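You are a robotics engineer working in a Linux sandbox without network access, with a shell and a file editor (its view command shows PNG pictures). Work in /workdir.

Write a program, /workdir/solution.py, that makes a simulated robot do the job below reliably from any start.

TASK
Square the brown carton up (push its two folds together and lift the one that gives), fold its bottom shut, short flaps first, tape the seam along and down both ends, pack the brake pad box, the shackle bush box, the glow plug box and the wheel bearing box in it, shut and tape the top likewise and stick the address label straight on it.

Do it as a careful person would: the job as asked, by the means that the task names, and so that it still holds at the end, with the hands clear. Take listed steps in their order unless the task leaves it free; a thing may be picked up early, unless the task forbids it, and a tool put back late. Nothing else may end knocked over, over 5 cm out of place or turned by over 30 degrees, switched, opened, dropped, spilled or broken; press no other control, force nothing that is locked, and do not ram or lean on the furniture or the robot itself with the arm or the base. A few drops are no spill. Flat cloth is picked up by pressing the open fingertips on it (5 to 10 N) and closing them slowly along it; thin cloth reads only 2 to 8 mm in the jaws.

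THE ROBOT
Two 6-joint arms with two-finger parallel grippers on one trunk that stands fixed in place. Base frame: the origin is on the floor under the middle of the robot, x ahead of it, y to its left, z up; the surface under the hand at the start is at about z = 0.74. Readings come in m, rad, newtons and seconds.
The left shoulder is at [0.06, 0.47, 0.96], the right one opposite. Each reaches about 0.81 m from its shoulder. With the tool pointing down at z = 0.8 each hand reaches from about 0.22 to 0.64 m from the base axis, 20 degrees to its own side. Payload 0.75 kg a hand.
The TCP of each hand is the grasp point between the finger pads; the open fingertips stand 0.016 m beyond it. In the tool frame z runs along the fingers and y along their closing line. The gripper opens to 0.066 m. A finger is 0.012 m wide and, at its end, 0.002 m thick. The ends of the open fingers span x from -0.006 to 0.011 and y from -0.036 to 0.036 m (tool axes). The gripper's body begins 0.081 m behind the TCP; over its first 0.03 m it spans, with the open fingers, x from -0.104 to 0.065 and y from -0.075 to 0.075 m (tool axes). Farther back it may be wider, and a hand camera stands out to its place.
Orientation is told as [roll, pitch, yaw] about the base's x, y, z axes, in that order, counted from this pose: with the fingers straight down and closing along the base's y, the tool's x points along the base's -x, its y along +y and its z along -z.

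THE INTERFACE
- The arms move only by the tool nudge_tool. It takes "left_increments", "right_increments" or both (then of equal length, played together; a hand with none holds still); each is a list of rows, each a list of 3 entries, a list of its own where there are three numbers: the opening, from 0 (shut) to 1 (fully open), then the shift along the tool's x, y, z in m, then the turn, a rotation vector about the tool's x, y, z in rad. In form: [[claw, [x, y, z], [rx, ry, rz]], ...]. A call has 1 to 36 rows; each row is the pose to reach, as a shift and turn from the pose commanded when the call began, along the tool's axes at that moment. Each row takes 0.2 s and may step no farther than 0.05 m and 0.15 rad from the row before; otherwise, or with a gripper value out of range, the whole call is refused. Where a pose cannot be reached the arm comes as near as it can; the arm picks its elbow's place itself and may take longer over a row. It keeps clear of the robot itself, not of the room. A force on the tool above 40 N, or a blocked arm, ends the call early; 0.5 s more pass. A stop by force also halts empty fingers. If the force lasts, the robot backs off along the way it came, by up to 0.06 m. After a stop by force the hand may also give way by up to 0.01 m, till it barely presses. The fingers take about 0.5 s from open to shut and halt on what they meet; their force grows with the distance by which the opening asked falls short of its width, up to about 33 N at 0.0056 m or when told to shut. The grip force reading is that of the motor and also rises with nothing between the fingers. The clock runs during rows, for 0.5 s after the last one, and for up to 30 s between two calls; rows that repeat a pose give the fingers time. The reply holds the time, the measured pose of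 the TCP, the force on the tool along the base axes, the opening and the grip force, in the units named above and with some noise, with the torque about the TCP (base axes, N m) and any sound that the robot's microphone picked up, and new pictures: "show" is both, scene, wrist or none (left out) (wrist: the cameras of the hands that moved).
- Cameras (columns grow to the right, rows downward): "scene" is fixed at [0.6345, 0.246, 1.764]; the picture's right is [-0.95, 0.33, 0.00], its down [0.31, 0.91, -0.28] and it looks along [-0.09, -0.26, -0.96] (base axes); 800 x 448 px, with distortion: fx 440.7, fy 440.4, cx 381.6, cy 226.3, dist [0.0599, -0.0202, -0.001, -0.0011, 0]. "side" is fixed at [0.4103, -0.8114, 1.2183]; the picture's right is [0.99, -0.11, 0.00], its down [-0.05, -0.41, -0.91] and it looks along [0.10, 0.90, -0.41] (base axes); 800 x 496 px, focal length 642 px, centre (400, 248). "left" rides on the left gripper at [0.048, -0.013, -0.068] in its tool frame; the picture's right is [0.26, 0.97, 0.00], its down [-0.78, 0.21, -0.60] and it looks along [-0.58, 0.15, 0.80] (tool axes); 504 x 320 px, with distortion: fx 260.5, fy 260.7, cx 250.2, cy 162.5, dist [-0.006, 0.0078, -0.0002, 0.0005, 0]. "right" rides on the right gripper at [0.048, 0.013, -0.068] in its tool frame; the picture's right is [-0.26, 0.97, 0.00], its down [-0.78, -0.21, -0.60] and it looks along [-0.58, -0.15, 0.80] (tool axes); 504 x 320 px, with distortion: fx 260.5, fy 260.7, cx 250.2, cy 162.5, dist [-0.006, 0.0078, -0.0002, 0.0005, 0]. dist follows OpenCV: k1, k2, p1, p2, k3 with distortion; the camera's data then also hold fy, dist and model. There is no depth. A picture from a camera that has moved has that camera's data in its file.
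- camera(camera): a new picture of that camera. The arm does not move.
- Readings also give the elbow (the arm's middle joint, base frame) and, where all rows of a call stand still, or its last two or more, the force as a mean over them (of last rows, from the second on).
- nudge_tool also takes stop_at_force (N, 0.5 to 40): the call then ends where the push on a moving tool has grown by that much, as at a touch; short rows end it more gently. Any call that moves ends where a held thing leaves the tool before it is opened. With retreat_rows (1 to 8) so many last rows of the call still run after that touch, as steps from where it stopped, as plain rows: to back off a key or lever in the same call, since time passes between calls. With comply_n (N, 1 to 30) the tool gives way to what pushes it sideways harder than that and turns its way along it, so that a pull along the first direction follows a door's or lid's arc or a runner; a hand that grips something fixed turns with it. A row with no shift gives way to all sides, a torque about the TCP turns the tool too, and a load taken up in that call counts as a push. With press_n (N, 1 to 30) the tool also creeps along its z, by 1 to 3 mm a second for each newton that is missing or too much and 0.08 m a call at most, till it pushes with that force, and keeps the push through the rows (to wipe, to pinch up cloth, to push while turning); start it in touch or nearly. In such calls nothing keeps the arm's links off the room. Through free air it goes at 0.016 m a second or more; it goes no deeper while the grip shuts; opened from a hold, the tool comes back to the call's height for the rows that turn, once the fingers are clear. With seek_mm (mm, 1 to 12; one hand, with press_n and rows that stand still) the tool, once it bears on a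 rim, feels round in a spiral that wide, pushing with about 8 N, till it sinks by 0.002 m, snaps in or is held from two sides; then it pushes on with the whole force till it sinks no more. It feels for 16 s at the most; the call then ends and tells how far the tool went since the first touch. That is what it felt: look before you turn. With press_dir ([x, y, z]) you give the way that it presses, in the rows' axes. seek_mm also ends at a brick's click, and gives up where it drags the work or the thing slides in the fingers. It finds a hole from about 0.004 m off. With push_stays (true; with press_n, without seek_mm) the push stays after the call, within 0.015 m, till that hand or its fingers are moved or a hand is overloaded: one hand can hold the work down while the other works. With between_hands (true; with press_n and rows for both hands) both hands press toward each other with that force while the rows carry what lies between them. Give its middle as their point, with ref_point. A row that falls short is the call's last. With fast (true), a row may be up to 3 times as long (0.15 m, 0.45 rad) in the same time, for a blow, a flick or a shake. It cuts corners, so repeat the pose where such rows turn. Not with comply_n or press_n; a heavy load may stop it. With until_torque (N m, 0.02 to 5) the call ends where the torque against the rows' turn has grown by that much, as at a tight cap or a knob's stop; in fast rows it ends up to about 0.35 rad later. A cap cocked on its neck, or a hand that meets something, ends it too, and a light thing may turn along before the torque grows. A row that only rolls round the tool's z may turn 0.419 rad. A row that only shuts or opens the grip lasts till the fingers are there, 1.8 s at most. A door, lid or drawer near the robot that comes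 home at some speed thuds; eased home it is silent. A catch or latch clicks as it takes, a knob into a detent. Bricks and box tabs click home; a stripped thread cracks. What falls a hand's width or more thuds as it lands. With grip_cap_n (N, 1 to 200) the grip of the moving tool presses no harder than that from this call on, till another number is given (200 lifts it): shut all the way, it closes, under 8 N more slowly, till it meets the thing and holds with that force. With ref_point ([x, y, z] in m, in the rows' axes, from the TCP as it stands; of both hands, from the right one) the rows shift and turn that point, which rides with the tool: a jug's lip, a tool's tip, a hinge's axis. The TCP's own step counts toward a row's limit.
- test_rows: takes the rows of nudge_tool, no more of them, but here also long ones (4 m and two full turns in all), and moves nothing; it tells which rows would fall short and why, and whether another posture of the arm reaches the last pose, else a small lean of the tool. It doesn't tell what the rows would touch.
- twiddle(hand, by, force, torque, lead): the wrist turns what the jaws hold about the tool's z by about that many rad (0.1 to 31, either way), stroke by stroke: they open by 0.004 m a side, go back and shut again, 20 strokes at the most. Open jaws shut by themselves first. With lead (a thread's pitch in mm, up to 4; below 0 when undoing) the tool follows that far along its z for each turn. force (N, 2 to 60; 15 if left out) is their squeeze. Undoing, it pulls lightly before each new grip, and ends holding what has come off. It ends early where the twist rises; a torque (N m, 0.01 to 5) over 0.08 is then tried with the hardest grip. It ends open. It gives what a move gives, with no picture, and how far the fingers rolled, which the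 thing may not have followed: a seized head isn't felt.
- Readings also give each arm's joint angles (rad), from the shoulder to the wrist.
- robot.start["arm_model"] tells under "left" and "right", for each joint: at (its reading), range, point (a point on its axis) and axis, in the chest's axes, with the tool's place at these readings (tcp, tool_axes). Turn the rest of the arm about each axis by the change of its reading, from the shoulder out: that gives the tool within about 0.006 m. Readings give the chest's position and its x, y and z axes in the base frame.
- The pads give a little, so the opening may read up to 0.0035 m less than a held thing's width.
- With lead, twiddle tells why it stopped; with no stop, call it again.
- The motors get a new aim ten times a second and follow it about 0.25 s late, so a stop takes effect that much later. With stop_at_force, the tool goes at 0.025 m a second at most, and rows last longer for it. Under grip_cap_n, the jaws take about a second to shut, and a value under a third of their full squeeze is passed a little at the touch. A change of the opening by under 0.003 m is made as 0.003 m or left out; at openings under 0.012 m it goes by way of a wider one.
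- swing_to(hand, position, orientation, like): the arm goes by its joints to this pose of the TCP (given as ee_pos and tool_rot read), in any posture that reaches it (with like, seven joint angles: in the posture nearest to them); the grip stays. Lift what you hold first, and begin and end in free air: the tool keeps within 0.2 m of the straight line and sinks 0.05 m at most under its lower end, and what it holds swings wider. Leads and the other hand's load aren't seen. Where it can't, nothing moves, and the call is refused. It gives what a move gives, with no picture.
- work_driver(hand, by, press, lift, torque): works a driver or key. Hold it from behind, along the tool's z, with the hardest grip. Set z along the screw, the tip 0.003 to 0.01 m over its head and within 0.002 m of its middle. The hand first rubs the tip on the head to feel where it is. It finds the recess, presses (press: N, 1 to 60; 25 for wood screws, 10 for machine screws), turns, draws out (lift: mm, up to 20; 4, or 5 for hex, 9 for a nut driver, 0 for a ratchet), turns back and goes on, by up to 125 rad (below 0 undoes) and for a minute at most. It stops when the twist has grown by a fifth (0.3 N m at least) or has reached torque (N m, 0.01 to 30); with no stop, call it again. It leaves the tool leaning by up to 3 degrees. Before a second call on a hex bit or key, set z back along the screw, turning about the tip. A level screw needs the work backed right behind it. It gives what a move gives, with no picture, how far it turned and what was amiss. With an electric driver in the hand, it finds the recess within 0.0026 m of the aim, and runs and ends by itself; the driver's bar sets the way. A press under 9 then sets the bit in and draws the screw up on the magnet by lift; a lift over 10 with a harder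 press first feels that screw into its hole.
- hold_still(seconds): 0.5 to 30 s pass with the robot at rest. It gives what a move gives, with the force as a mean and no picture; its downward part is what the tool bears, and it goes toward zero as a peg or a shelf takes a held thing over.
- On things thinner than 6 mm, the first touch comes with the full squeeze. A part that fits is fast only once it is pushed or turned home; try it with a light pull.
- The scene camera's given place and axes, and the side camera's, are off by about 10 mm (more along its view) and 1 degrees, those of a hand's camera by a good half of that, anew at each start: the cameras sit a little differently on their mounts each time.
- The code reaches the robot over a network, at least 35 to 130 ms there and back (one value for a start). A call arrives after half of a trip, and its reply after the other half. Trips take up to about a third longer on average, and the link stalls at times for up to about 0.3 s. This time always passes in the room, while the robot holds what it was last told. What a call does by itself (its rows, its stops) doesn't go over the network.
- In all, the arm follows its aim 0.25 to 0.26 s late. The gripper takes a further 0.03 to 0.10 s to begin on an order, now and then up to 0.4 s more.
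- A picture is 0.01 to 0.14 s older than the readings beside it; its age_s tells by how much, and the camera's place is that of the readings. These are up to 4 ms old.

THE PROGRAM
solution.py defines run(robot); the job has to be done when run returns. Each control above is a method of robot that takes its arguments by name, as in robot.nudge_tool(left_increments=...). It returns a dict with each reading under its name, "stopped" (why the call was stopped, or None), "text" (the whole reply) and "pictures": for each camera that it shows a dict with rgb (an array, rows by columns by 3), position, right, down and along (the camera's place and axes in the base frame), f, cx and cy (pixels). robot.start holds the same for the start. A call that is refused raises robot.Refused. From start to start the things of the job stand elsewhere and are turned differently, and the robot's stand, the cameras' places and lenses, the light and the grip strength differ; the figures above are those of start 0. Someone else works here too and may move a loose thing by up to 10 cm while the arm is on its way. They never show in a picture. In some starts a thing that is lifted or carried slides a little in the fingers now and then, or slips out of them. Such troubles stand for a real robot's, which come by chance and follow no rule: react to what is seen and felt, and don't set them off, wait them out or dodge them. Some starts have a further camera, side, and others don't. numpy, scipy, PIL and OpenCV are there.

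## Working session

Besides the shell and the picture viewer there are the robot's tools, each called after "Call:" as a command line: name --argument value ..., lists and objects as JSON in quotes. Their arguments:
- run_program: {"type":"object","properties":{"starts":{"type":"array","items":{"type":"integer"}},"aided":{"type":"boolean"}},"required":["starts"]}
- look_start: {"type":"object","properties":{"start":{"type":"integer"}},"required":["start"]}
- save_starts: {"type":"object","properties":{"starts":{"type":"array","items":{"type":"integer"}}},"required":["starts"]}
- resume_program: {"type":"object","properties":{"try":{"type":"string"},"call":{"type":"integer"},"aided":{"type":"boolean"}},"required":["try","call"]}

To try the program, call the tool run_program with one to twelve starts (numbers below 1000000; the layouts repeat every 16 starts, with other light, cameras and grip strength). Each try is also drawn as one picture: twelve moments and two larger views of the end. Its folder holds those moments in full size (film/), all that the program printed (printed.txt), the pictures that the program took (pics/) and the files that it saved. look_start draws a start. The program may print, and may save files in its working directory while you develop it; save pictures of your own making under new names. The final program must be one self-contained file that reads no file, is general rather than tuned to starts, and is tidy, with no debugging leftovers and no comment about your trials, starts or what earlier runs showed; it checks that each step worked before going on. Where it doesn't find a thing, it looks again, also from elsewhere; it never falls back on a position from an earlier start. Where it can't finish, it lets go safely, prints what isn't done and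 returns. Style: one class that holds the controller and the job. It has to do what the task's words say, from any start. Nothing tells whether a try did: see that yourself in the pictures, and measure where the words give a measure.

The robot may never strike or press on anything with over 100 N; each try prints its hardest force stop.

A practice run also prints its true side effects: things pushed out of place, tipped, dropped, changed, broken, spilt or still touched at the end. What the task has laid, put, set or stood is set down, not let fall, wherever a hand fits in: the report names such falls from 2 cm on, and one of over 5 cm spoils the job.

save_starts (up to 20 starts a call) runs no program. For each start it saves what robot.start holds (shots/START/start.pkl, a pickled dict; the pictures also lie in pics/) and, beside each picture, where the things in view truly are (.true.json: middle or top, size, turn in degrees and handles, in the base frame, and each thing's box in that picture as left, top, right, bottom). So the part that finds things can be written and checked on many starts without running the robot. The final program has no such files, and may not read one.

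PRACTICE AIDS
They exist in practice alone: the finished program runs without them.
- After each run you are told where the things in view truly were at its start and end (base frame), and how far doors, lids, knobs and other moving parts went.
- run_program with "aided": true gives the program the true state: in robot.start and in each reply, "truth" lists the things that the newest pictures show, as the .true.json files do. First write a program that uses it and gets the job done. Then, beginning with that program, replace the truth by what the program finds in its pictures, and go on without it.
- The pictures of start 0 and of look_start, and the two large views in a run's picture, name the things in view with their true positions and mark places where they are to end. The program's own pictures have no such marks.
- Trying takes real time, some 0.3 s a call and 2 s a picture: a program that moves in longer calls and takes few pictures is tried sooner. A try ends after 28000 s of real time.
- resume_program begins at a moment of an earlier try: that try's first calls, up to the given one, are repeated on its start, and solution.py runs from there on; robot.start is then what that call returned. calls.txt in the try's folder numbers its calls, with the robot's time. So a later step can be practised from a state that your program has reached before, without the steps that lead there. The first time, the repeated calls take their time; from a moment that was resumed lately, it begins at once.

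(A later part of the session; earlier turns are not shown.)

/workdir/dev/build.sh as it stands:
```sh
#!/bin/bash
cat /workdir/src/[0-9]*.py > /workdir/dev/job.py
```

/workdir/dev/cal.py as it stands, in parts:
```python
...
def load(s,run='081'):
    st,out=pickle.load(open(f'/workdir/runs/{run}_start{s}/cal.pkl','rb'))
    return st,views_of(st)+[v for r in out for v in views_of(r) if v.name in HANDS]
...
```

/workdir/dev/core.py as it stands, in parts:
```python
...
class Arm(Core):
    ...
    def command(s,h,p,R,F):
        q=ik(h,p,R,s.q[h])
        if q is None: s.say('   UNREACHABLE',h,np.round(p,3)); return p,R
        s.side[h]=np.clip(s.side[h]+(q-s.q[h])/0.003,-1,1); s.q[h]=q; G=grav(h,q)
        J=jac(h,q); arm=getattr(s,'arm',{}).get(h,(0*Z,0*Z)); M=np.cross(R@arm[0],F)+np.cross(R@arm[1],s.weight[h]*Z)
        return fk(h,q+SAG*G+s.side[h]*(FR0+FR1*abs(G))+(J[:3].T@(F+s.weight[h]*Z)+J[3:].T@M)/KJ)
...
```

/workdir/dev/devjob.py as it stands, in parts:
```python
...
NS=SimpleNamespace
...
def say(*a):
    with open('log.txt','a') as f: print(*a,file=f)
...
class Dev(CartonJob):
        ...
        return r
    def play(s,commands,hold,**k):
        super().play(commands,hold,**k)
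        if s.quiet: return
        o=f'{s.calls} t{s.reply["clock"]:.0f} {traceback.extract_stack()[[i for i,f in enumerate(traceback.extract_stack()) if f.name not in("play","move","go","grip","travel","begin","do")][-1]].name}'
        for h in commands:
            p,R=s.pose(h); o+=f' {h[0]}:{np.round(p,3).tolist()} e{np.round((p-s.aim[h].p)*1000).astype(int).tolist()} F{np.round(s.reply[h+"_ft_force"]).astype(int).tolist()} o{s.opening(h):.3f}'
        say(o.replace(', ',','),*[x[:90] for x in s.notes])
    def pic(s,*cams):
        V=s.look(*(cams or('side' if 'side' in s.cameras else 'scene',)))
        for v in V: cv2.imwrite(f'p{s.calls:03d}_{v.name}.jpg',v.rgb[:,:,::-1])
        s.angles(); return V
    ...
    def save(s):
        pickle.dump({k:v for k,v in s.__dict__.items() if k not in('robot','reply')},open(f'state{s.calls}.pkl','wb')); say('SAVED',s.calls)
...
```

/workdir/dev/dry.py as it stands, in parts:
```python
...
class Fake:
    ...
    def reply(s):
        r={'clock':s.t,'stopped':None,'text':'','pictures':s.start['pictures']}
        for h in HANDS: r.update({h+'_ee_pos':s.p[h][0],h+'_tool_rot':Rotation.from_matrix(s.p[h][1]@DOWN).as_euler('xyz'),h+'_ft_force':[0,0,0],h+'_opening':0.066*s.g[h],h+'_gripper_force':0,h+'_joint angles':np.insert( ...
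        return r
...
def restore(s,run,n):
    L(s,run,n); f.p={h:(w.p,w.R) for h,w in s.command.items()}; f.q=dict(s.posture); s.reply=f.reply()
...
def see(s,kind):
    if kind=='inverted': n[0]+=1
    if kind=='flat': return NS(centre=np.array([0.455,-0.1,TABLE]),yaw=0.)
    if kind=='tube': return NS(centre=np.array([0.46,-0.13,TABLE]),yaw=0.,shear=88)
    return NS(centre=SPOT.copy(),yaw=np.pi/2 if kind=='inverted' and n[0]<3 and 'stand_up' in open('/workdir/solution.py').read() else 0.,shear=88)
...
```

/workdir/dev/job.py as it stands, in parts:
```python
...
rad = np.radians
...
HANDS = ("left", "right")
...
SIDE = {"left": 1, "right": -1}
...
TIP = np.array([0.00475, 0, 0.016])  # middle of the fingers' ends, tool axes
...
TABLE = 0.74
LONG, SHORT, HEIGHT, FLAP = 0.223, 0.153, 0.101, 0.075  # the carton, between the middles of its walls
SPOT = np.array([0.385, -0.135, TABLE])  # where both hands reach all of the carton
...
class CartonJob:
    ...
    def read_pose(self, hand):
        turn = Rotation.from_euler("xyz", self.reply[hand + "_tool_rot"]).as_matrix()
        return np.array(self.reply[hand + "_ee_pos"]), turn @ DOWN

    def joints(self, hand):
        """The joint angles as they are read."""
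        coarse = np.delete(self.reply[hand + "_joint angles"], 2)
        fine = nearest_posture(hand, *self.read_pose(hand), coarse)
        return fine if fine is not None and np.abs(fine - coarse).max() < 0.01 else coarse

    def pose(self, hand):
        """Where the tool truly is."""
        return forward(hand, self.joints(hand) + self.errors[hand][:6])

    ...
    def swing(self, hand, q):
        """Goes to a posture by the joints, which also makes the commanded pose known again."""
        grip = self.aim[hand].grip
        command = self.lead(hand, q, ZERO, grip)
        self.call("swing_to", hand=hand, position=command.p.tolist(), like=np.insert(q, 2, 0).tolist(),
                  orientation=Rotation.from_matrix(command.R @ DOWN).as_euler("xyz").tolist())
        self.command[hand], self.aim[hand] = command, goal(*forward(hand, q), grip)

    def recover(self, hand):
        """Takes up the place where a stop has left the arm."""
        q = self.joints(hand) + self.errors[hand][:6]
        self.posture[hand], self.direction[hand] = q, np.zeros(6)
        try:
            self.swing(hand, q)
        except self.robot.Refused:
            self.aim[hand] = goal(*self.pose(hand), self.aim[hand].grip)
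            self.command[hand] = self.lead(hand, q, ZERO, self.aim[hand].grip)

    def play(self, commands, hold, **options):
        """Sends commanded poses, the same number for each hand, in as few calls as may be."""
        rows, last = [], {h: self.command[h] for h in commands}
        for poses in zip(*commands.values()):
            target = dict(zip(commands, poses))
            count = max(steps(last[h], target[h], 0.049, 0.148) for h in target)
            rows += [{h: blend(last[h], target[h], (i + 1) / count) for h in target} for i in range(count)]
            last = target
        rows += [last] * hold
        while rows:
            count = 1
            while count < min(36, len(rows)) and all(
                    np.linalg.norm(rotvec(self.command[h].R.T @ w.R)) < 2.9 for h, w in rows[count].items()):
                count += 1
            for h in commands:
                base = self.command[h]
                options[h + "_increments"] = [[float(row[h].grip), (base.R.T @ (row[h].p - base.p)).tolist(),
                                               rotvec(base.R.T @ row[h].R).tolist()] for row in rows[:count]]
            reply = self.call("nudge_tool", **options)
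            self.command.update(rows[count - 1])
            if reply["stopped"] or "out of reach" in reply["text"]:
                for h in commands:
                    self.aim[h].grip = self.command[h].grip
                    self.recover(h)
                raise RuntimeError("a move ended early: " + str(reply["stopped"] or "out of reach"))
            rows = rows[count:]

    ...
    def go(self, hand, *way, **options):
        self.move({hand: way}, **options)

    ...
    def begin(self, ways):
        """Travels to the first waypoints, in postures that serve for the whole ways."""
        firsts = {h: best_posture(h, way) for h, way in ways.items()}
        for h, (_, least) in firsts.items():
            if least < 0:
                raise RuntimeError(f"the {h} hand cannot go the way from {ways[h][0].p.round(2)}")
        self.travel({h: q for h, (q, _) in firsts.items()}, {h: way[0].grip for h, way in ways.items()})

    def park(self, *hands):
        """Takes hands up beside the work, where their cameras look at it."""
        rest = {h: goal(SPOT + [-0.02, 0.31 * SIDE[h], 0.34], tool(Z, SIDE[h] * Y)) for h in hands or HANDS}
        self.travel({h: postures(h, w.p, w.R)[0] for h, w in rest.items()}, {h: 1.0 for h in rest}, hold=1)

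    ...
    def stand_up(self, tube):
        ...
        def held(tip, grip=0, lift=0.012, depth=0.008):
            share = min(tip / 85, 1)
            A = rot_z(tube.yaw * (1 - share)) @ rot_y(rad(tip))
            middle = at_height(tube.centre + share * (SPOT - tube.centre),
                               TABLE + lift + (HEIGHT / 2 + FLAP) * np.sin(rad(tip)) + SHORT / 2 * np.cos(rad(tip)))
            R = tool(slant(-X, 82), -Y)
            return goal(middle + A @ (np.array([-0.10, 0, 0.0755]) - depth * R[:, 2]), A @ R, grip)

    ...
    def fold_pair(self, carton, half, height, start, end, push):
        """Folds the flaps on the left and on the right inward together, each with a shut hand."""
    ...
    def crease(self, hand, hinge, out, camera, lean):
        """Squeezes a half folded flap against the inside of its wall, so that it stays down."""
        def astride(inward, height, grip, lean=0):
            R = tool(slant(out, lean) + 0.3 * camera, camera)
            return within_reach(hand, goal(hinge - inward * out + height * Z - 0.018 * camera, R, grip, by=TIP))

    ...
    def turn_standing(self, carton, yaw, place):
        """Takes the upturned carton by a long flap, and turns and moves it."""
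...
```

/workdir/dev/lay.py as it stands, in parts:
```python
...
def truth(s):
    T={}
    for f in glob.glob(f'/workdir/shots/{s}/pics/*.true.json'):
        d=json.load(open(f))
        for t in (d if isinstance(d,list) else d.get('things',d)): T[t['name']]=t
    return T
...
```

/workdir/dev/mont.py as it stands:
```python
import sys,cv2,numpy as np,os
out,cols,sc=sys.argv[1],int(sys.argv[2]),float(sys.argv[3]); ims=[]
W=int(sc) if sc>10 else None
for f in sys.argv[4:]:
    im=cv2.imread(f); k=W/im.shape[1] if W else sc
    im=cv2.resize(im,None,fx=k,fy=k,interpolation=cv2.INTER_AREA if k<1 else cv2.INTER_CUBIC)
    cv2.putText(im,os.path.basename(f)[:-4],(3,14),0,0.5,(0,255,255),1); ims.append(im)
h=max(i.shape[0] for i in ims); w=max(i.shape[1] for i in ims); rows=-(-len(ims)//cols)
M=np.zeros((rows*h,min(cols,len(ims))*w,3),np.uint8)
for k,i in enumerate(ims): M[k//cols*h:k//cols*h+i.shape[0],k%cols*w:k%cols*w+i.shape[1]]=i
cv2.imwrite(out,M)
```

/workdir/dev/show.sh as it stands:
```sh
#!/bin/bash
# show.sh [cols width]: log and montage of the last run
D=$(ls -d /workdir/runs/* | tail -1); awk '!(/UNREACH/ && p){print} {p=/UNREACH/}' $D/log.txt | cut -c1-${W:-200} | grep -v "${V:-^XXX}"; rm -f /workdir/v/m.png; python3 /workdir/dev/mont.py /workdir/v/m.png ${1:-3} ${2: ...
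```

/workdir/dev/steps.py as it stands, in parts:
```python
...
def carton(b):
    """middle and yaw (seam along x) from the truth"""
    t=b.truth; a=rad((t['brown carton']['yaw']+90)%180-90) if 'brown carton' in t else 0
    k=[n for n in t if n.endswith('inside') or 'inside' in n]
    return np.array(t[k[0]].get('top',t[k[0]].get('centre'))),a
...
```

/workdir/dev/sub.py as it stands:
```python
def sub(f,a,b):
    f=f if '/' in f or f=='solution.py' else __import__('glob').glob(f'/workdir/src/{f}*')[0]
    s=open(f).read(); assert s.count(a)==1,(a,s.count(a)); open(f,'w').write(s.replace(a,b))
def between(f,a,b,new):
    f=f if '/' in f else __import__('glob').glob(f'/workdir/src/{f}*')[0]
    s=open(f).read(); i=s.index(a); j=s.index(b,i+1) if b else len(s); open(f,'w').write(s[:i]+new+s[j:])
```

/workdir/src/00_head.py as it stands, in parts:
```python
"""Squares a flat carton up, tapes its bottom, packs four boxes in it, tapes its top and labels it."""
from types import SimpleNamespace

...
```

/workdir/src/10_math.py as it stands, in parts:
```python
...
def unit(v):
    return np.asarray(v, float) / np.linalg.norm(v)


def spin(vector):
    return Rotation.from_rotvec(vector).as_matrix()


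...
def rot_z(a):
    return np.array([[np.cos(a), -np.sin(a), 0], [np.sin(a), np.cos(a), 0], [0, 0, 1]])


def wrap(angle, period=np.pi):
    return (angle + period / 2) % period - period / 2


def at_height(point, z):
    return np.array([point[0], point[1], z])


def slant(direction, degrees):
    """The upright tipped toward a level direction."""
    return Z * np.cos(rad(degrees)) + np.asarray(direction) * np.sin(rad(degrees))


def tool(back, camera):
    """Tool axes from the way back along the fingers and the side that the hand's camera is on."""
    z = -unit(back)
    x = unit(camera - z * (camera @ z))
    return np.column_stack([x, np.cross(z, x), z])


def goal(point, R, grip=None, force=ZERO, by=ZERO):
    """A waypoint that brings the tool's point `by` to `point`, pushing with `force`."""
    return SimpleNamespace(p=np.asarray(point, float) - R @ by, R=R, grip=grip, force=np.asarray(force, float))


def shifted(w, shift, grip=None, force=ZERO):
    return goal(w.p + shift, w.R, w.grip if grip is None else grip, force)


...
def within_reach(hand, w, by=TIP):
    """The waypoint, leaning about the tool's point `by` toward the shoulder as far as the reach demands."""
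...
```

Call:
resume_program --try "083_start12" --call 69 --aided true

```text
start 12: the program crashed; ended at 170 s after 26 calls; force stops 0; side effects: carton left is still touched; carton left bottom is still touched; picture: runs/084_start12/film.png
truly, at the start (base frame, m): brown carton middle [0.455, -0.025, 0.742], turned -90.0 degrees; brake pad box middle [0.33, 0.177, 0.759], turned -94.0 degrees; brown carton inside top [0.41, -0.025, 0.818], turned -90.0 degrees; shackle bush box middle [0.678, 0.224, 0.76], turned 68.0 degrees; glow plug box middle [0.415, 0.177, 0.752], turned -91.0 degrees; wheel bearing box middle [0.542, 0.268, 0.751], turned 94.0 degrees; address label middle [0.39, 0.317, 0.815], turned -90.0 degrees; brown carton front bottom flap middle [0.366, -0.025, 0.742], turned to 0.0 degrees (shut 90.0, open 0.0); brown carton left bottom flap middle [0.37, 0.01, 0.748], turned to 0.0 degrees (shut 90.0, open 0.0); brown carton back bottom flap middle [0.366, -0.175, 0.751], turned to 0.0 degrees (shut 90.0, open 0.0); brown carton left wall middle [0.455, 0.01, 0.748], turned to 2.0 degrees (shut 90.0, open 0.0); brown carton back wall middle [0.455, -0.175, 0.751], turned to 178.0 degrees (shut 90.0, open 0.0); brown carton right bottom flap middle [0.37, -0.21, 0.744], turned to -0.0 degrees (shut 90.0, open 0.0); brown carton right wall middle [0.455, -0.21, 0.744], turned to 2.0 degrees (shut 90.0, open 0.0); brown carton left top flap middle [0.54, 0.01, 0.748], turned to 0.0 degrees (shut 90.0, open 0.0); brown carton front top flap middle [0.544, -0.025, 0.742], turned to 0.0 degrees (shut 90.0, open 0.0)
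truly, at the end (base frame, m): brown carton middle [0.295, -0.13, 0.866], turned -87.0 degrees; brake pad box middle [0.33, 0.177, 0.759], turned -94.0 degrees; brown carton inside top [0.371, -0.126, 0.911], turned -87.0 degrees; shackle bush box middle [0.678, 0.224, 0.76], turned 68.0 degrees; glow plug box middle [0.415, 0.177, 0.752], turned -91.0 degrees; wheel bearing box middle [0.542, 0.268, 0.751], turned 94.0 degrees; address label middle [0.39, 0.317, 0.815], turned -90.0 degrees; brown carton left bottom flap middle [0.366, -0.028, 0.876], turned to 166.2 degrees (shut 90.0, open 0.0); brown carton left wall middle [0.366, -0.019, 0.866], turned to 86.2 degrees (shut 90.0, open 0.0); brown carton right bottom flap middle [0.378, -0.212, 0.936], turned to 53.0 degrees (shut 90.0, open 0.0); brown carton left top flap middle [0.366, -0.019, 0.782], turned to 0.0 degrees (shut 90.0, open 0.0); brown carton right wall middle [0.378, -0.242, 0.866], turned to 86.2 degrees (shut 90.0, open 0.0); brown carton back wall middle [0.448, -0.131, 0.866], turned to 93.8 degrees (shut 90.0, open 0.0); brown carton back bottom flap middle [0.449, -0.131, 0.955], turned to -1.5 degrees (shut 90.0, open 0.0); brown carton front bottom flap middle [0.294, -0.13, 0.955], turned to -1.5 degrees (shut 90.0, open 0.0); brown carton back top flap middle [0.448, -0.131, 0.778], turned to 0.5 degrees (shut 90.0, open 0.0)
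truly, parts that move: brown carton front bottom flap turns from 90 (shut) to 0 (open) degrees: 0 at the start, -1.5 to 0.1 on the way, -1.5 at the end; brown carton left bottom flap turns from 90 (shut) to 0 (open) degrees: 0 at the start, 0 to 166.2 on the way, 166.2 at the end; brown carton back bottom flap turns from 90 (shut) to 0 (open) degrees: 0 at the start, -2.1 to 0 on the way, -1.5 at the end; brown carton left wall turns from 90 (shut) to 0 (open) degrees: 2 at the start, 2 to 130.4 on the way, 86.2 at the end; brown carton back wall turns from 90 (shut) to 0 (open) degrees: 178 at the start, 49.6 to 178 on the way, 93.8 at the end; brown carton right bottom flap turns from 90 (shut) to 0 (open) degrees: -0 at the start, -0 to 105.2 on the way, 53 at the end; brown carton right wall turns from 90 (shut) to 0 (open) degrees: 2 at the start, 2 to 130.4 on the way, 86.2 at the end; brown carton left top flap turns from 90 (shut) to 0 (open) degrees: 0 at the start, 0 to 0 on the way, 0 at the end
Traceback (most recent call last):
  File "solution.py", line 8, in run
    out=SIDE[h]*rot_z(wrap(c.yaw,np.pi/2))@Y; j.crease(h,at_height(c.centre,0.912)+LONG/2*out,out,SIDE[h]*np.cross(Z,out),20 if h=='left' else 10); j.park(h)
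                                              ~~~~~~~~^^^^^^^^^^^^^^^^^^^^^^^^^^^^^^^^^^^^^^^^^^^^^^^^^^^^^^^^^^^^^^^^^^^^^^^^^^^^^^^^^^^^^^^^^^^^
  File "/workdir/dev/job.py", line 606, in crease
    self.go(hand, *[astride(0.033 * grip - 0.003, -0.032, grip) for grip in (0.7, 0.5, 0.3, 0.15)], hold=2)
    ~~~~~~~^^^^^^^^^^^^^^^^^^^^^^^^^^^^^^^^^^^^^^^^^^^^^^^^^^^^^^^^^^^^^^^^^^^^^^^^^^^^^^^^^^^^^^^^^^^^^^^^
  File "/workdir/dev/job.py", line 422, in go
    self.move({hand: way}, **options)
    ~~~~~~~~~^^^^^^^^^^^^^^^^^^^^^^^^
  File "/workdir/dev/job.py", line 419, in move
    self.play({h: [self.lead(h, *row) for row in path[h]] for h in ways}, hold, **options)
    ~~~~~~~~~^^^^^^^^^^^^^^^^^^^^^^^^^^^^^^^^^^^^^^^^^^^^^^^^^^^^^^^^^^^^^^^^^^^^^^^^^^^^^
  File "/workdir/dev/devjob.py", line 37, in play
    super().play(commands,hold,**k)
    ~~~~~~~~~~~~^^^^^^^^^^^^^^^^^^^
  File "/workdir/dev/job.py", line 401, in play
    raise RuntimeError("a move ended early: " + str(reply["stopped"] or "out of reach"))
RuntimeError: a move ended early: stopped in row 6 (left hand): the held thing left the tool; the commanded pose is now the measured one
```

```bash
cd /workdir; bash dev/show.sh 4 450
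```

```text
     carton [ 0.469 -0.161  0.819] long [-0.05 -1.   -0.  ] up [ 1.   -0.05 -0.  ] shear 84.3 bb=0 lb=0 rb=-0 res 0.000
74 t130 stand_up r:[0.307,-0.161,0.961] e[1,-1,0] F[0,1,3] o0.066
75 t132 stand_up r:[0.362,-0.162,0.894] e[1,1,1] F[-2,-3,2] o0.066
76 t134 stand_up r:[0.363,-0.159,0.897] e[2,4,3] F[-3,-3,5] o0.003
     carton [ 0.47  -0.16   0.818] long [-0.05 -1.   -0.  ] up [ 1.   -0.05  0.  ] shear 84.6 bb=-1 fb=0 lb=0 rb=-0 bt=0 lt=0 rt=-0 res 0.001
78 t140 stand_up r:[0.461,-0.135,0.976] e[0,0,5] F[5,4,1] o0.002
79 t141 let_go r:[0.461,-0.136,0.976] e[0,-1,5] F[0,0,-1] o0.033
80 t142 let_go r:[0.461,-0.135,1.02] e[0,0,-2] F[-9,-7,-4] o0.033
81 t146 park l:[0.365,0.175,1.079] e[0,0,-1] F[6,-5,4] o0.066 r:[0.365,-0.443,1.077] e[0,2,-3] F[6,0,2] o0.066
SAVED 81
     carton [ 0.368 -0.13   0.866] long [ 0.01 -1.   -0.  ] up [-0.  0. -1.] shear 83.4 fb=0 lb=0 rb=-0 res 0.001
87 t153 fold_pair l:[0.366,0.062,1.029] e[0,1,-1] F[4,-5,0] o0.000 r:[0.37,-0.322,1.028] e[0,0,-1] F[1,0,2] o0.000
88 t155 fold_pair l:[0.368,0.021,0.975] e[1,-1,1] F[-4,5,0] o0.000 r:[0.369,-0.283,0.973] e[-1,-2,-2] F[0,1,2] o0.000
89 t158 fold_pair l:[0.364,-0.059,0.911] e[-3,0,-5] F[0,-2,5] o0.000 r:[0.369,-0.201,0.914] e[-1,0,-2] F[1,2,4] o0.000
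     carton [ 0.369 -0.132  0.866] long [ 0.01 -1.   -0.  ] up [ 0.  0. -1.] shear 87.4 bb=-2 fb=-2 lb=111 rb=105 lt=0 rt=-0 res 0.001
91 t160 fold_pair l:[0.367,-0.012,0.986] e[0,1,-2] F[5,-4,-1] o0.000 r:[0.37,-0.249,0.99] e[0,-1,2] F[1,0,-4] o0.000
SAVED 91
92 t164 crease l:[0.385,-0.019,1.028] e[0,1,0] F[-4,8,-3] o0.066
93 t167 crease l:[0.387,-0.031,0.902] e[2,-1,6] F[-4,10,4] o0.066
!! 94 stopped in row 6 (left hand): the held thing left the tool; the commanded pose is now the measured one stopped in row 6 (left hand): the held thing left the tool; the commanded pose is now the m
```

View /workdir/v/m.png

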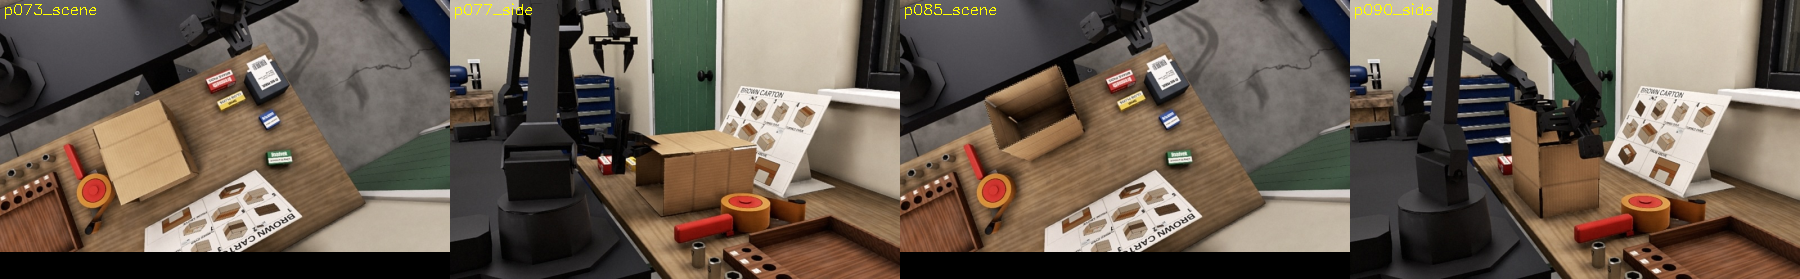

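```bash
cd /workdir; python3 - <<'E'
import sys; sys.path.insert(0,'dev')
from sub import *
between('40','    def recover(self','    def play(','''    def recover(self, hand, known):
        """Takes up the place where a stop has left the arm; `known` if that is the commanded pose now."""
        q = self.joints(hand) + self.errors[hand][:6]
        grip = self.command[hand].grip
        self.posture[hand], self.direction[hand] = q, np.zeros(6)
        self.aim[hand], self.command[hand] = goal(*self.pose(hand), grip), goal(*self.read_pose(hand), grip)
        if not known:
            with suppress(self.robot.Refused):
                self.swing(hand, q)

''')
sub('40','''                    self.aim[h].grip = self.command[h].grip
                    self.recover(h)''','''                    self.recover(h, "measured one" in reply["text"])''')
sub('00','from types','from contextlib import suppress\nfrom types')
sub('62','''        self.go(hand, *[astride(0.033 * grip - 0.003, -0.032, grip) for grip in (0.7, 0.5, 0.3, 0.15)], hold=2)
''','''        for grip in (0.6, 0.3, 0.2):
            with suppress(RuntimeError):  # the yielding flap is taken for a thing that slips out
                self.go(hand, astride(0.033 * grip - 0.003, -0.032, grip), step=0.005, hold=1)
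''')
sub('60','''            return goal(middle + A @ (np.array([-0.10, 0, 0.0755]) - depth * R[:, 2]), A @ R, grip)''','''            point = middle + A @ (np.array([-0.10, 0, 0.0755]) - depth * R[:, 2]) + 0.012 * share * X
            return within_reach("right", goal(point, A @ R, grip))''')
E
cat > src/64_tape.py <<'E'
    # ---- Taping

    def hold_flaps(self, carton, top):
        """Presses both long flaps shut with the open left hand, from the near end."""
        axes = rot_z(carton.yaw)
        back = rot_z(min(carton.yaw, rad(-20))) @ -X
        R = tool(slant(back, 46), Z)

        def pressing(height, force):
            return goal(at_height(carton.centre, top + height) - 0.01 * axes[:, 0], R, 1, -force * Z, TIP)

        way = [within_reach("left", pressing(0.09, 0)), pressing(0.03, 4), pressing(0.002, 12)]
        self.begin({"left": way})
        self.go("left", *way, step=0.012, hold=1)

    def take_gun(self, gun):
        along = rot_z(gun.yaw) @ X
        grasp = goal(at_height(gun.centre, 0.769) + 0.041 * along, tool(slant(-along, 34), along), 0.75)
        way = [shifted(grasp, 0.08 * Z), grasp]
        self.begin({"right": way})
        self.go("right", *way, step=0.015, hold=1)
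        self.grip("right", 0, hold=4)
        self.load["right"] = SimpleNamespace(weight=4, point=np.array([0.11, 0.033, 0.157]), middle=np.array([0.035, -0.018, 0.045]))
        self.go("right", shifted(grasp, 0.12 * Z, 0), step=0.012, hold=1)
        return grasp

E
cat >> dev/devjob.py <<'E'
    def gun_true(s):
        t=s.truth.get('red tape gun')
        if not t: return
        c=np.array(t['centre']); hp=np.array(t['handles'][0]); d=unit(c-hp); p,R=s.pose('right'); best=None
        for a in np.arange(-60,60,0.25):
            gy=-unit(R[:,1]-d*(R[:,1]@d)); gz=spin(d*rad(a))@np.cross(d,gy); e=abs(np.degrees(np.arccos(gz[2]))-t['tilt'])+0.15*abs(a)
            if best is None or e<best[0]: best=(e,gz)
        gz=best[1]; gx=spin(-gz*np.arctan2(0.018,0.093))@d; gy=np.cross(gz,gx); ro=hp+0.235*gx-0.033*gy; g=R.T@gx
        say('     roller',ro,'gz',gz.round(2),'lean %.0f'%np.degrees(np.arctan2(np.hypot(*gx[:2])*np.sign(gx[0]),-gx[2])),'in tool',R.T@(ro-p),'d %.1f'%np.degrees(np.arctan2(g[2],g[0])),'gx.y %.3f'%g[1],'hp',R.T@(hp-p)); return R.T@(hp-p),R.T@np.column_stack([gx,gy,gz])
    def see_gun(s):
        t=s.known['red tape gun']; return NS(centre=np.array(t['handles'][0]),yaw=rad(t['yaw']))
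E
cat > solution.py <<'E'
import sys; sys.path.insert(0,'/workdir/dev')
from devjob import *
def run(robot):
    j=Dev(robot); j.restore('084',91); c=NS(centre=np.array([0.369,-0.132,TABLE]),yaw=np.pi/2)
    for h in HANDS:
        out=SIDE[h]*rot_z(wrap(c.yaw,np.pi/2))@Y; j.crease(h,at_height(c.centre,0.912)+LONG/2*out,out,SIDE[h]*np.cross(Z,out),20 if h=='left' else 10); j.park(h)
    j.save(); c=j.see('inverted'); j.turn_standing(c,rad(-15),SPOT); j.park(); c=j.see('inverted'); j.save()
    j.fold_pair(c,SHORT/2,0.9165,0,90,6); j.park(); c=j.see('inverted'); j.save()
    j.hold_flaps(c,0.9185); j.pic('side','left'); j.save()
    j.grasp=j.take_gun(j.see_gun()); j.pic('side','right'); j.gun_true(); j.save()
E
bash dev/build.sh; python3 dev/dry.py
```

```text
dry ok 86
```

Call:
resume_program --try "084_start12" --call 91 --aided true

```text
start 12: the program ran to its end; ended at 264 s after 55 calls; force stops 0; side effects: tape gun is still touched; carton back bottom is still touched; carton front bottom is still touched; picture: runs/085_start12/film.png
truly, at the start (base frame, m): brown carton middle [0.455, -0.025, 0.742], turned -90.0 degrees; brake pad box middle [0.33, 0.177, 0.759], turned -94.0 degrees; brown carton inside top [0.41, -0.025, 0.818], turned -90.0 degrees; shackle bush box middle [0.678, 0.224, 0.76], turned 68.0 degrees; glow plug box middle [0.415, 0.177, 0.752], turned -91.0 degrees; wheel bearing box middle [0.542, 0.268, 0.751], turned 94.0 degrees; address label middle [0.39, 0.317, 0.815], turned -90.0 degrees; brown carton front bottom flap middle [0.366, -0.025, 0.742], turned to 0.0 degrees (shut 90.0, open 0.0); brown carton left bottom flap middle [0.37, 0.01, 0.748], turned to 0.0 degrees (shut 90.0, open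 0.0); brown carton back bottom flap middle [0.366, -0.175, 0.751], turned to 0.0 degrees (shut 90.0, open 0.0); brown carton left wall middle [0.455, 0.01, 0.748], turned to 2.0 degrees (shut 90.0, open 0.0); brown carton back wall middle [0.455, -0.175, 0.751], turned to 178.0 degrees (shut 90.0, open 0.0); brown carton right bottom flap middle [0.37, -0.21, 0.744], turned to -0.0 degrees (shut 90.0, open 0.0); brown carton right wall middle [0.455, -0.21, 0.744], turned to 2.0 degrees (shut 90.0, open 0.0); brown carton left top flap middle [0.54, 0.01, 0.748], turned to 0.0 degrees (shut 90.0, open 0.0); brown carton front top flap middle [0.544, -0.025, 0.742], turned to 0.0 degrees (shut 90.0, open 0.0)
truly, at the end (base frame, m): brown carton middle [0.366, -0.214, 0.866], turned -13.0 degrees; brake pad box middle [0.33, 0.177, 0.759], turned -94.0 degrees; brown carton inside top [0.383, -0.14, 0.911], turned -13.0 degrees; shackle bush box middle [0.678, 0.224, 0.76], turned 68.0 degrees; glow plug box middle [0.415, 0.177, 0.752], turned -91.0 degrees; wheel bearing box middle [0.542, 0.268, 0.751], turned 94.0 degrees; address label middle [0.39, 0.317, 0.815], turned -90.0 degrees; brown carton front bottom flap middle [0.375, -0.177, 0.917], turned to 90.3 degrees (shut 90.0, open 0.0); brown carton left bottom flap middle [0.315, -0.125, 0.913], turned to 90.1 degrees (shut 90.0, open 0.0); brown carton back bottom flap middle [0.399, -0.104, 0.917], turned to 90.3 degrees (shut 90.0, open 0.0); red tape gun middle [0.46, -0.379, 0.885], turned 3.0 degrees; brown carton right bottom flap middle [0.459, -0.156, 0.913], turned to 90.1 degrees (shut 90.0, open 0.0); brown carton back wall middle [0.408, -0.066, 0.866], turned to 92.6 degrees (shut 90.0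, open 0.0); brown carton left wall middle [0.278, -0.114, 0.866], turned to 87.4 degrees (shut 90.0, open 0.0); brown carton right wall middle [0.496, -0.166, 0.866], turned to 87.4 degrees (shut 90.0, open 0.0); brown carton front top flap middle [0.366, -0.213, 0.778], turned to 1.4 degrees (shut 90.0, open 0.0)
truly, parts that move: brown carton front bottom flap turns from 90 (shut) to 0 (open) degrees: 0 at the start, -1.5 to 90.3 on the way, 90.3 at the end; brown carton left bottom flap turns from 90 (shut) to 0 (open) degrees: 0 at the start, 0 to 159.7 on the way, 90.1 at the end; brown carton back bottom flap turns from 90 (shut) to 0 (open) degrees: 0 at the start, -2.1 to 90.3 on the way, 90.3 at the end; brown carton left wall turns from 90 (shut) to 0 (open) degrees: 2 at the start, 2 to 87.7 on the way, 87.4 at the end; brown carton back wall turns from 90 (shut) to 0 (open) degrees: 178 at the start, 92.3 to 178 on the way, 92.6 at the end; brown carton right bottom flap turns from 90 (shut) to 0 (open) degrees: -0 at the start, -0 to 163.4 on the way, 90.1 at the end; brown carton right wall turns from 90 (shut) to 0 (open) degrees: 2 at the start, 2 to 87.7 on the way, 87.4 at the end; brown carton left top flap turns from 90 (shut) to 0 (open) degrees: 0 at the start, 0 to 0 on the way, 0 at the end
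```

```bash
cd /workdir; bash dev/show.sh 4 450
```

```text
92 t164 crease l:[0.387,-0.021,1.027] e[0,1,0] F[-4,8,-2] o0.066
93 t167 crease l:[0.389,-0.033,0.903] e[2,-1,6] F[-2,6,2] o0.066
94 t168 crease l:[0.39,-0.037,0.902] e[3,1,5] F[-6,11,2] o0.039
!! 95 stopped in row 3 (left hand): the held thing left the tool; the commanded pose is now the measured one stopped in row 3 (left hand): the held thing left the tool; the commanded pose is now the m
!! 96 stopped in row 2 (left hand): the held thing left the tool; the commanded pose is now the measured one stopped in row 2 (left hand): the held thing left the tool; the commanded pose is now the m
     carton [ 0.371 -0.133  0.87 ] long [ 0.04 -1.   -0.03] up [ 0.    0.03 -1.  ] shear 86.4 bb=-1 fb=-2 lb=160 rb=53 bt=0 lt=0 res 0.001
98 t173 crease l:[0.388,-0.026,1.033] e[1,-1,5] F[4,-6,0] o0.059
99 t178 park l:[0.363,0.175,1.084] e[-2,0,4] F[4,-6,2] o0.066
100 t182 crease r:[0.386,-0.239,1.027] e[-1,0,-2] F[0,0,-3] o0.066
101 t185 crease r:[0.386,-0.231,0.896] e[0,0,-1] F[1,0,5] o0.066
!! 102 stopped in row 2 (right hand): the held thing left the tool; the commanded pose is now the measured one stopped in row 2 (right hand): the held thing left the tool; the commanded pose is now th
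!! 103 stopped in row 3 (right hand): the held thing left the tool; the commanded pose is now the measured one stopped in row 3 (right hand): the held thing left the tool; the commanded pose is now th
!! 104 stopped in row 2 (right hand): the held thing left the tool; the commanded pose is now the measured one stopped in row 2 (right hand): the held thing left the tool; the commanded pose is now th
     carton [ 0.369 -0.133  0.869] long [ 0.08 -1.    0.03] up [ 0.   -0.03 -1.  ] shear 87.4 bb=-1 fb=-2 lb=88 rb=163 bt=1 ft=1 rt=-0 res 0.001
106 t191 crease r:[0.387,-0.234,1.036] e[0,2,7] F[0,1,-2] o0.059
107 t196 park r:[0.365,-0.444,1.086] e[0,1,6] F[1,0,-1] o0.066
SAVED 107
     carton [ 0.37  -0.135  0.866] long [ 0.07 -1.   -0.  ] up [ 0.  0. -1.] shear 87.4 fb=-1 lb=88 rb=94 res 0.001
113 t206 turn_standing r:[0.294,-0.138,1.041] e[0,2,7] F[-2,-4,-1] o0.046
114 t208 turn_standing r:[0.295,-0.137,0.98] e[1,3,6] F[2,-1,2] o0.046
115 t209 turn_standing r:[0.294,-0.137,0.979] e[1,3,5] F[0,0,4] o0.002
116 t214 turn_standing r:[0.367,-0.208,0.981] e[2,1,9] F[1,1,4] o0.002
117 t215 let_go r:[0.367,-0.209,0.979] e[2,0,7] F[-1,0,1] o0.033
118 t216 let_go r:[0.365,-0.209,1.029] e[0,0,7] F[-1,1,-2] o0.033
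119 t222 park l:[0.362,0.176,1.085] e[-3,1,5] F[0,1,0] o0.066 r:[0.363,-0.444,1.085] e[-2,1,5] F[4,1,1] o0.066
     carton [ 0.389 -0.136  0.866] long [ 0.97 -0.25  0.  ] up [ 0. -0. -1.] shear 87.4 bb=-1 fb=-1 lb=88 rb=92 res 0.001
SAVED 123
125 t230 fold_pair l:[0.43,0.013,1.037] e[1,-3,3] F[-7,5,-1] o0.000 r:[0.35,-0.287,1.04] e[1,0,6] F[5,0,1] o0.000
126 t231 fold_pair l:[0.418,-0.023,0.977] e[-1,0,-2] F[-5,5,0] o0.000 r:[0.361,-0.246,0.985] e[2,3,6] F[1,-2,3] o0.000
127 t234 fold_pair l:[0.398,-0.106,0.932] e[-1,-6,2] F[1,-1,10] o0.000 r:[0.383,-0.172,0.934] e[3,-1,5] F[1,-1,7] o0.000
     carton [ 0.386 -0.142  0.866] long [ 0.97 -0.23  0.  ] up [ 0. -0. -1.] shear 87.4 bb=90 fb=88 lb=90 rb=90 bt=1 ft=2 res 0.001
129 t236 fold_pair l:[0.411,-0.059,0.994] e[0,-4,1] F[8,-9,0] o0.000 r:[0.369,-0.216,0.998] e[1,-1,5] F[4,2,-1] o0.000
131 t244 park l:[0.363,0.175,1.08] e[-2,0,0] F[5,-6,2] o0.066 r:[0.365,-0.444,1.085] e[0,1,5] F[0,1,-3] o0.066
     carton [ 0.387 -0.139  0.867] long [ 0.97 -0.23 -0.  ] up [-0. -0. -1.] shear 87.4 bb=46 fb=44 lb=89 rb=89 res 0.001
SAVED 135
136 t250 hold_flaps l:[0.364,-0.134,1.019] e[1,-2,3] F[-3,8,0] o0.066
137 t253 hold_flaps l:[0.366,-0.136,0.932] e[2,-4,4] F[-1,4,17] o0.066
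     carton [ 0.387 -0.14   0.866] long [ 0.97 -0.23 -0.  ] up [ 0.  0. -1.] shear 87.4 bb=90 fb=90 lb=90 rb=90 ft=2 lt=0 res 0.001
SAVED 139
141 t257 take_gun r:[0.404,-0.401,0.846] e[-2,-1,-3] F[1,0,0] o0.050
142 t259 take_gun r:[0.405,-0.399,0.768] e[-2,1,-1] F[-3,0,3] o0.050
143 t261 take_gun r:[0.406,-0.399,0.768] e[-1,2,-1] F[-2,1,4] o0.022
144 t264 take_gun r:[0.405,-0.398,0.888] e[-2,2,-1] F[2,0,-8] o0.022
     carton [ 0.387 -0.14   0.866] long [ 0.97 -0.23 -0.  ] up [-0.  0. -1.] shear 87.4 bb=90 fb=90 lb=90 rb=90 ft=1 res 0.001
     roller [ 0.603 -0.424  0.873] gz [0.09 0.   1.  ] lean 85 in tool [0.155 0.034 0.123] d 38.7 gx.y 0.000 hp [-0.029  0.001 -0.025]
SAVED 146
```

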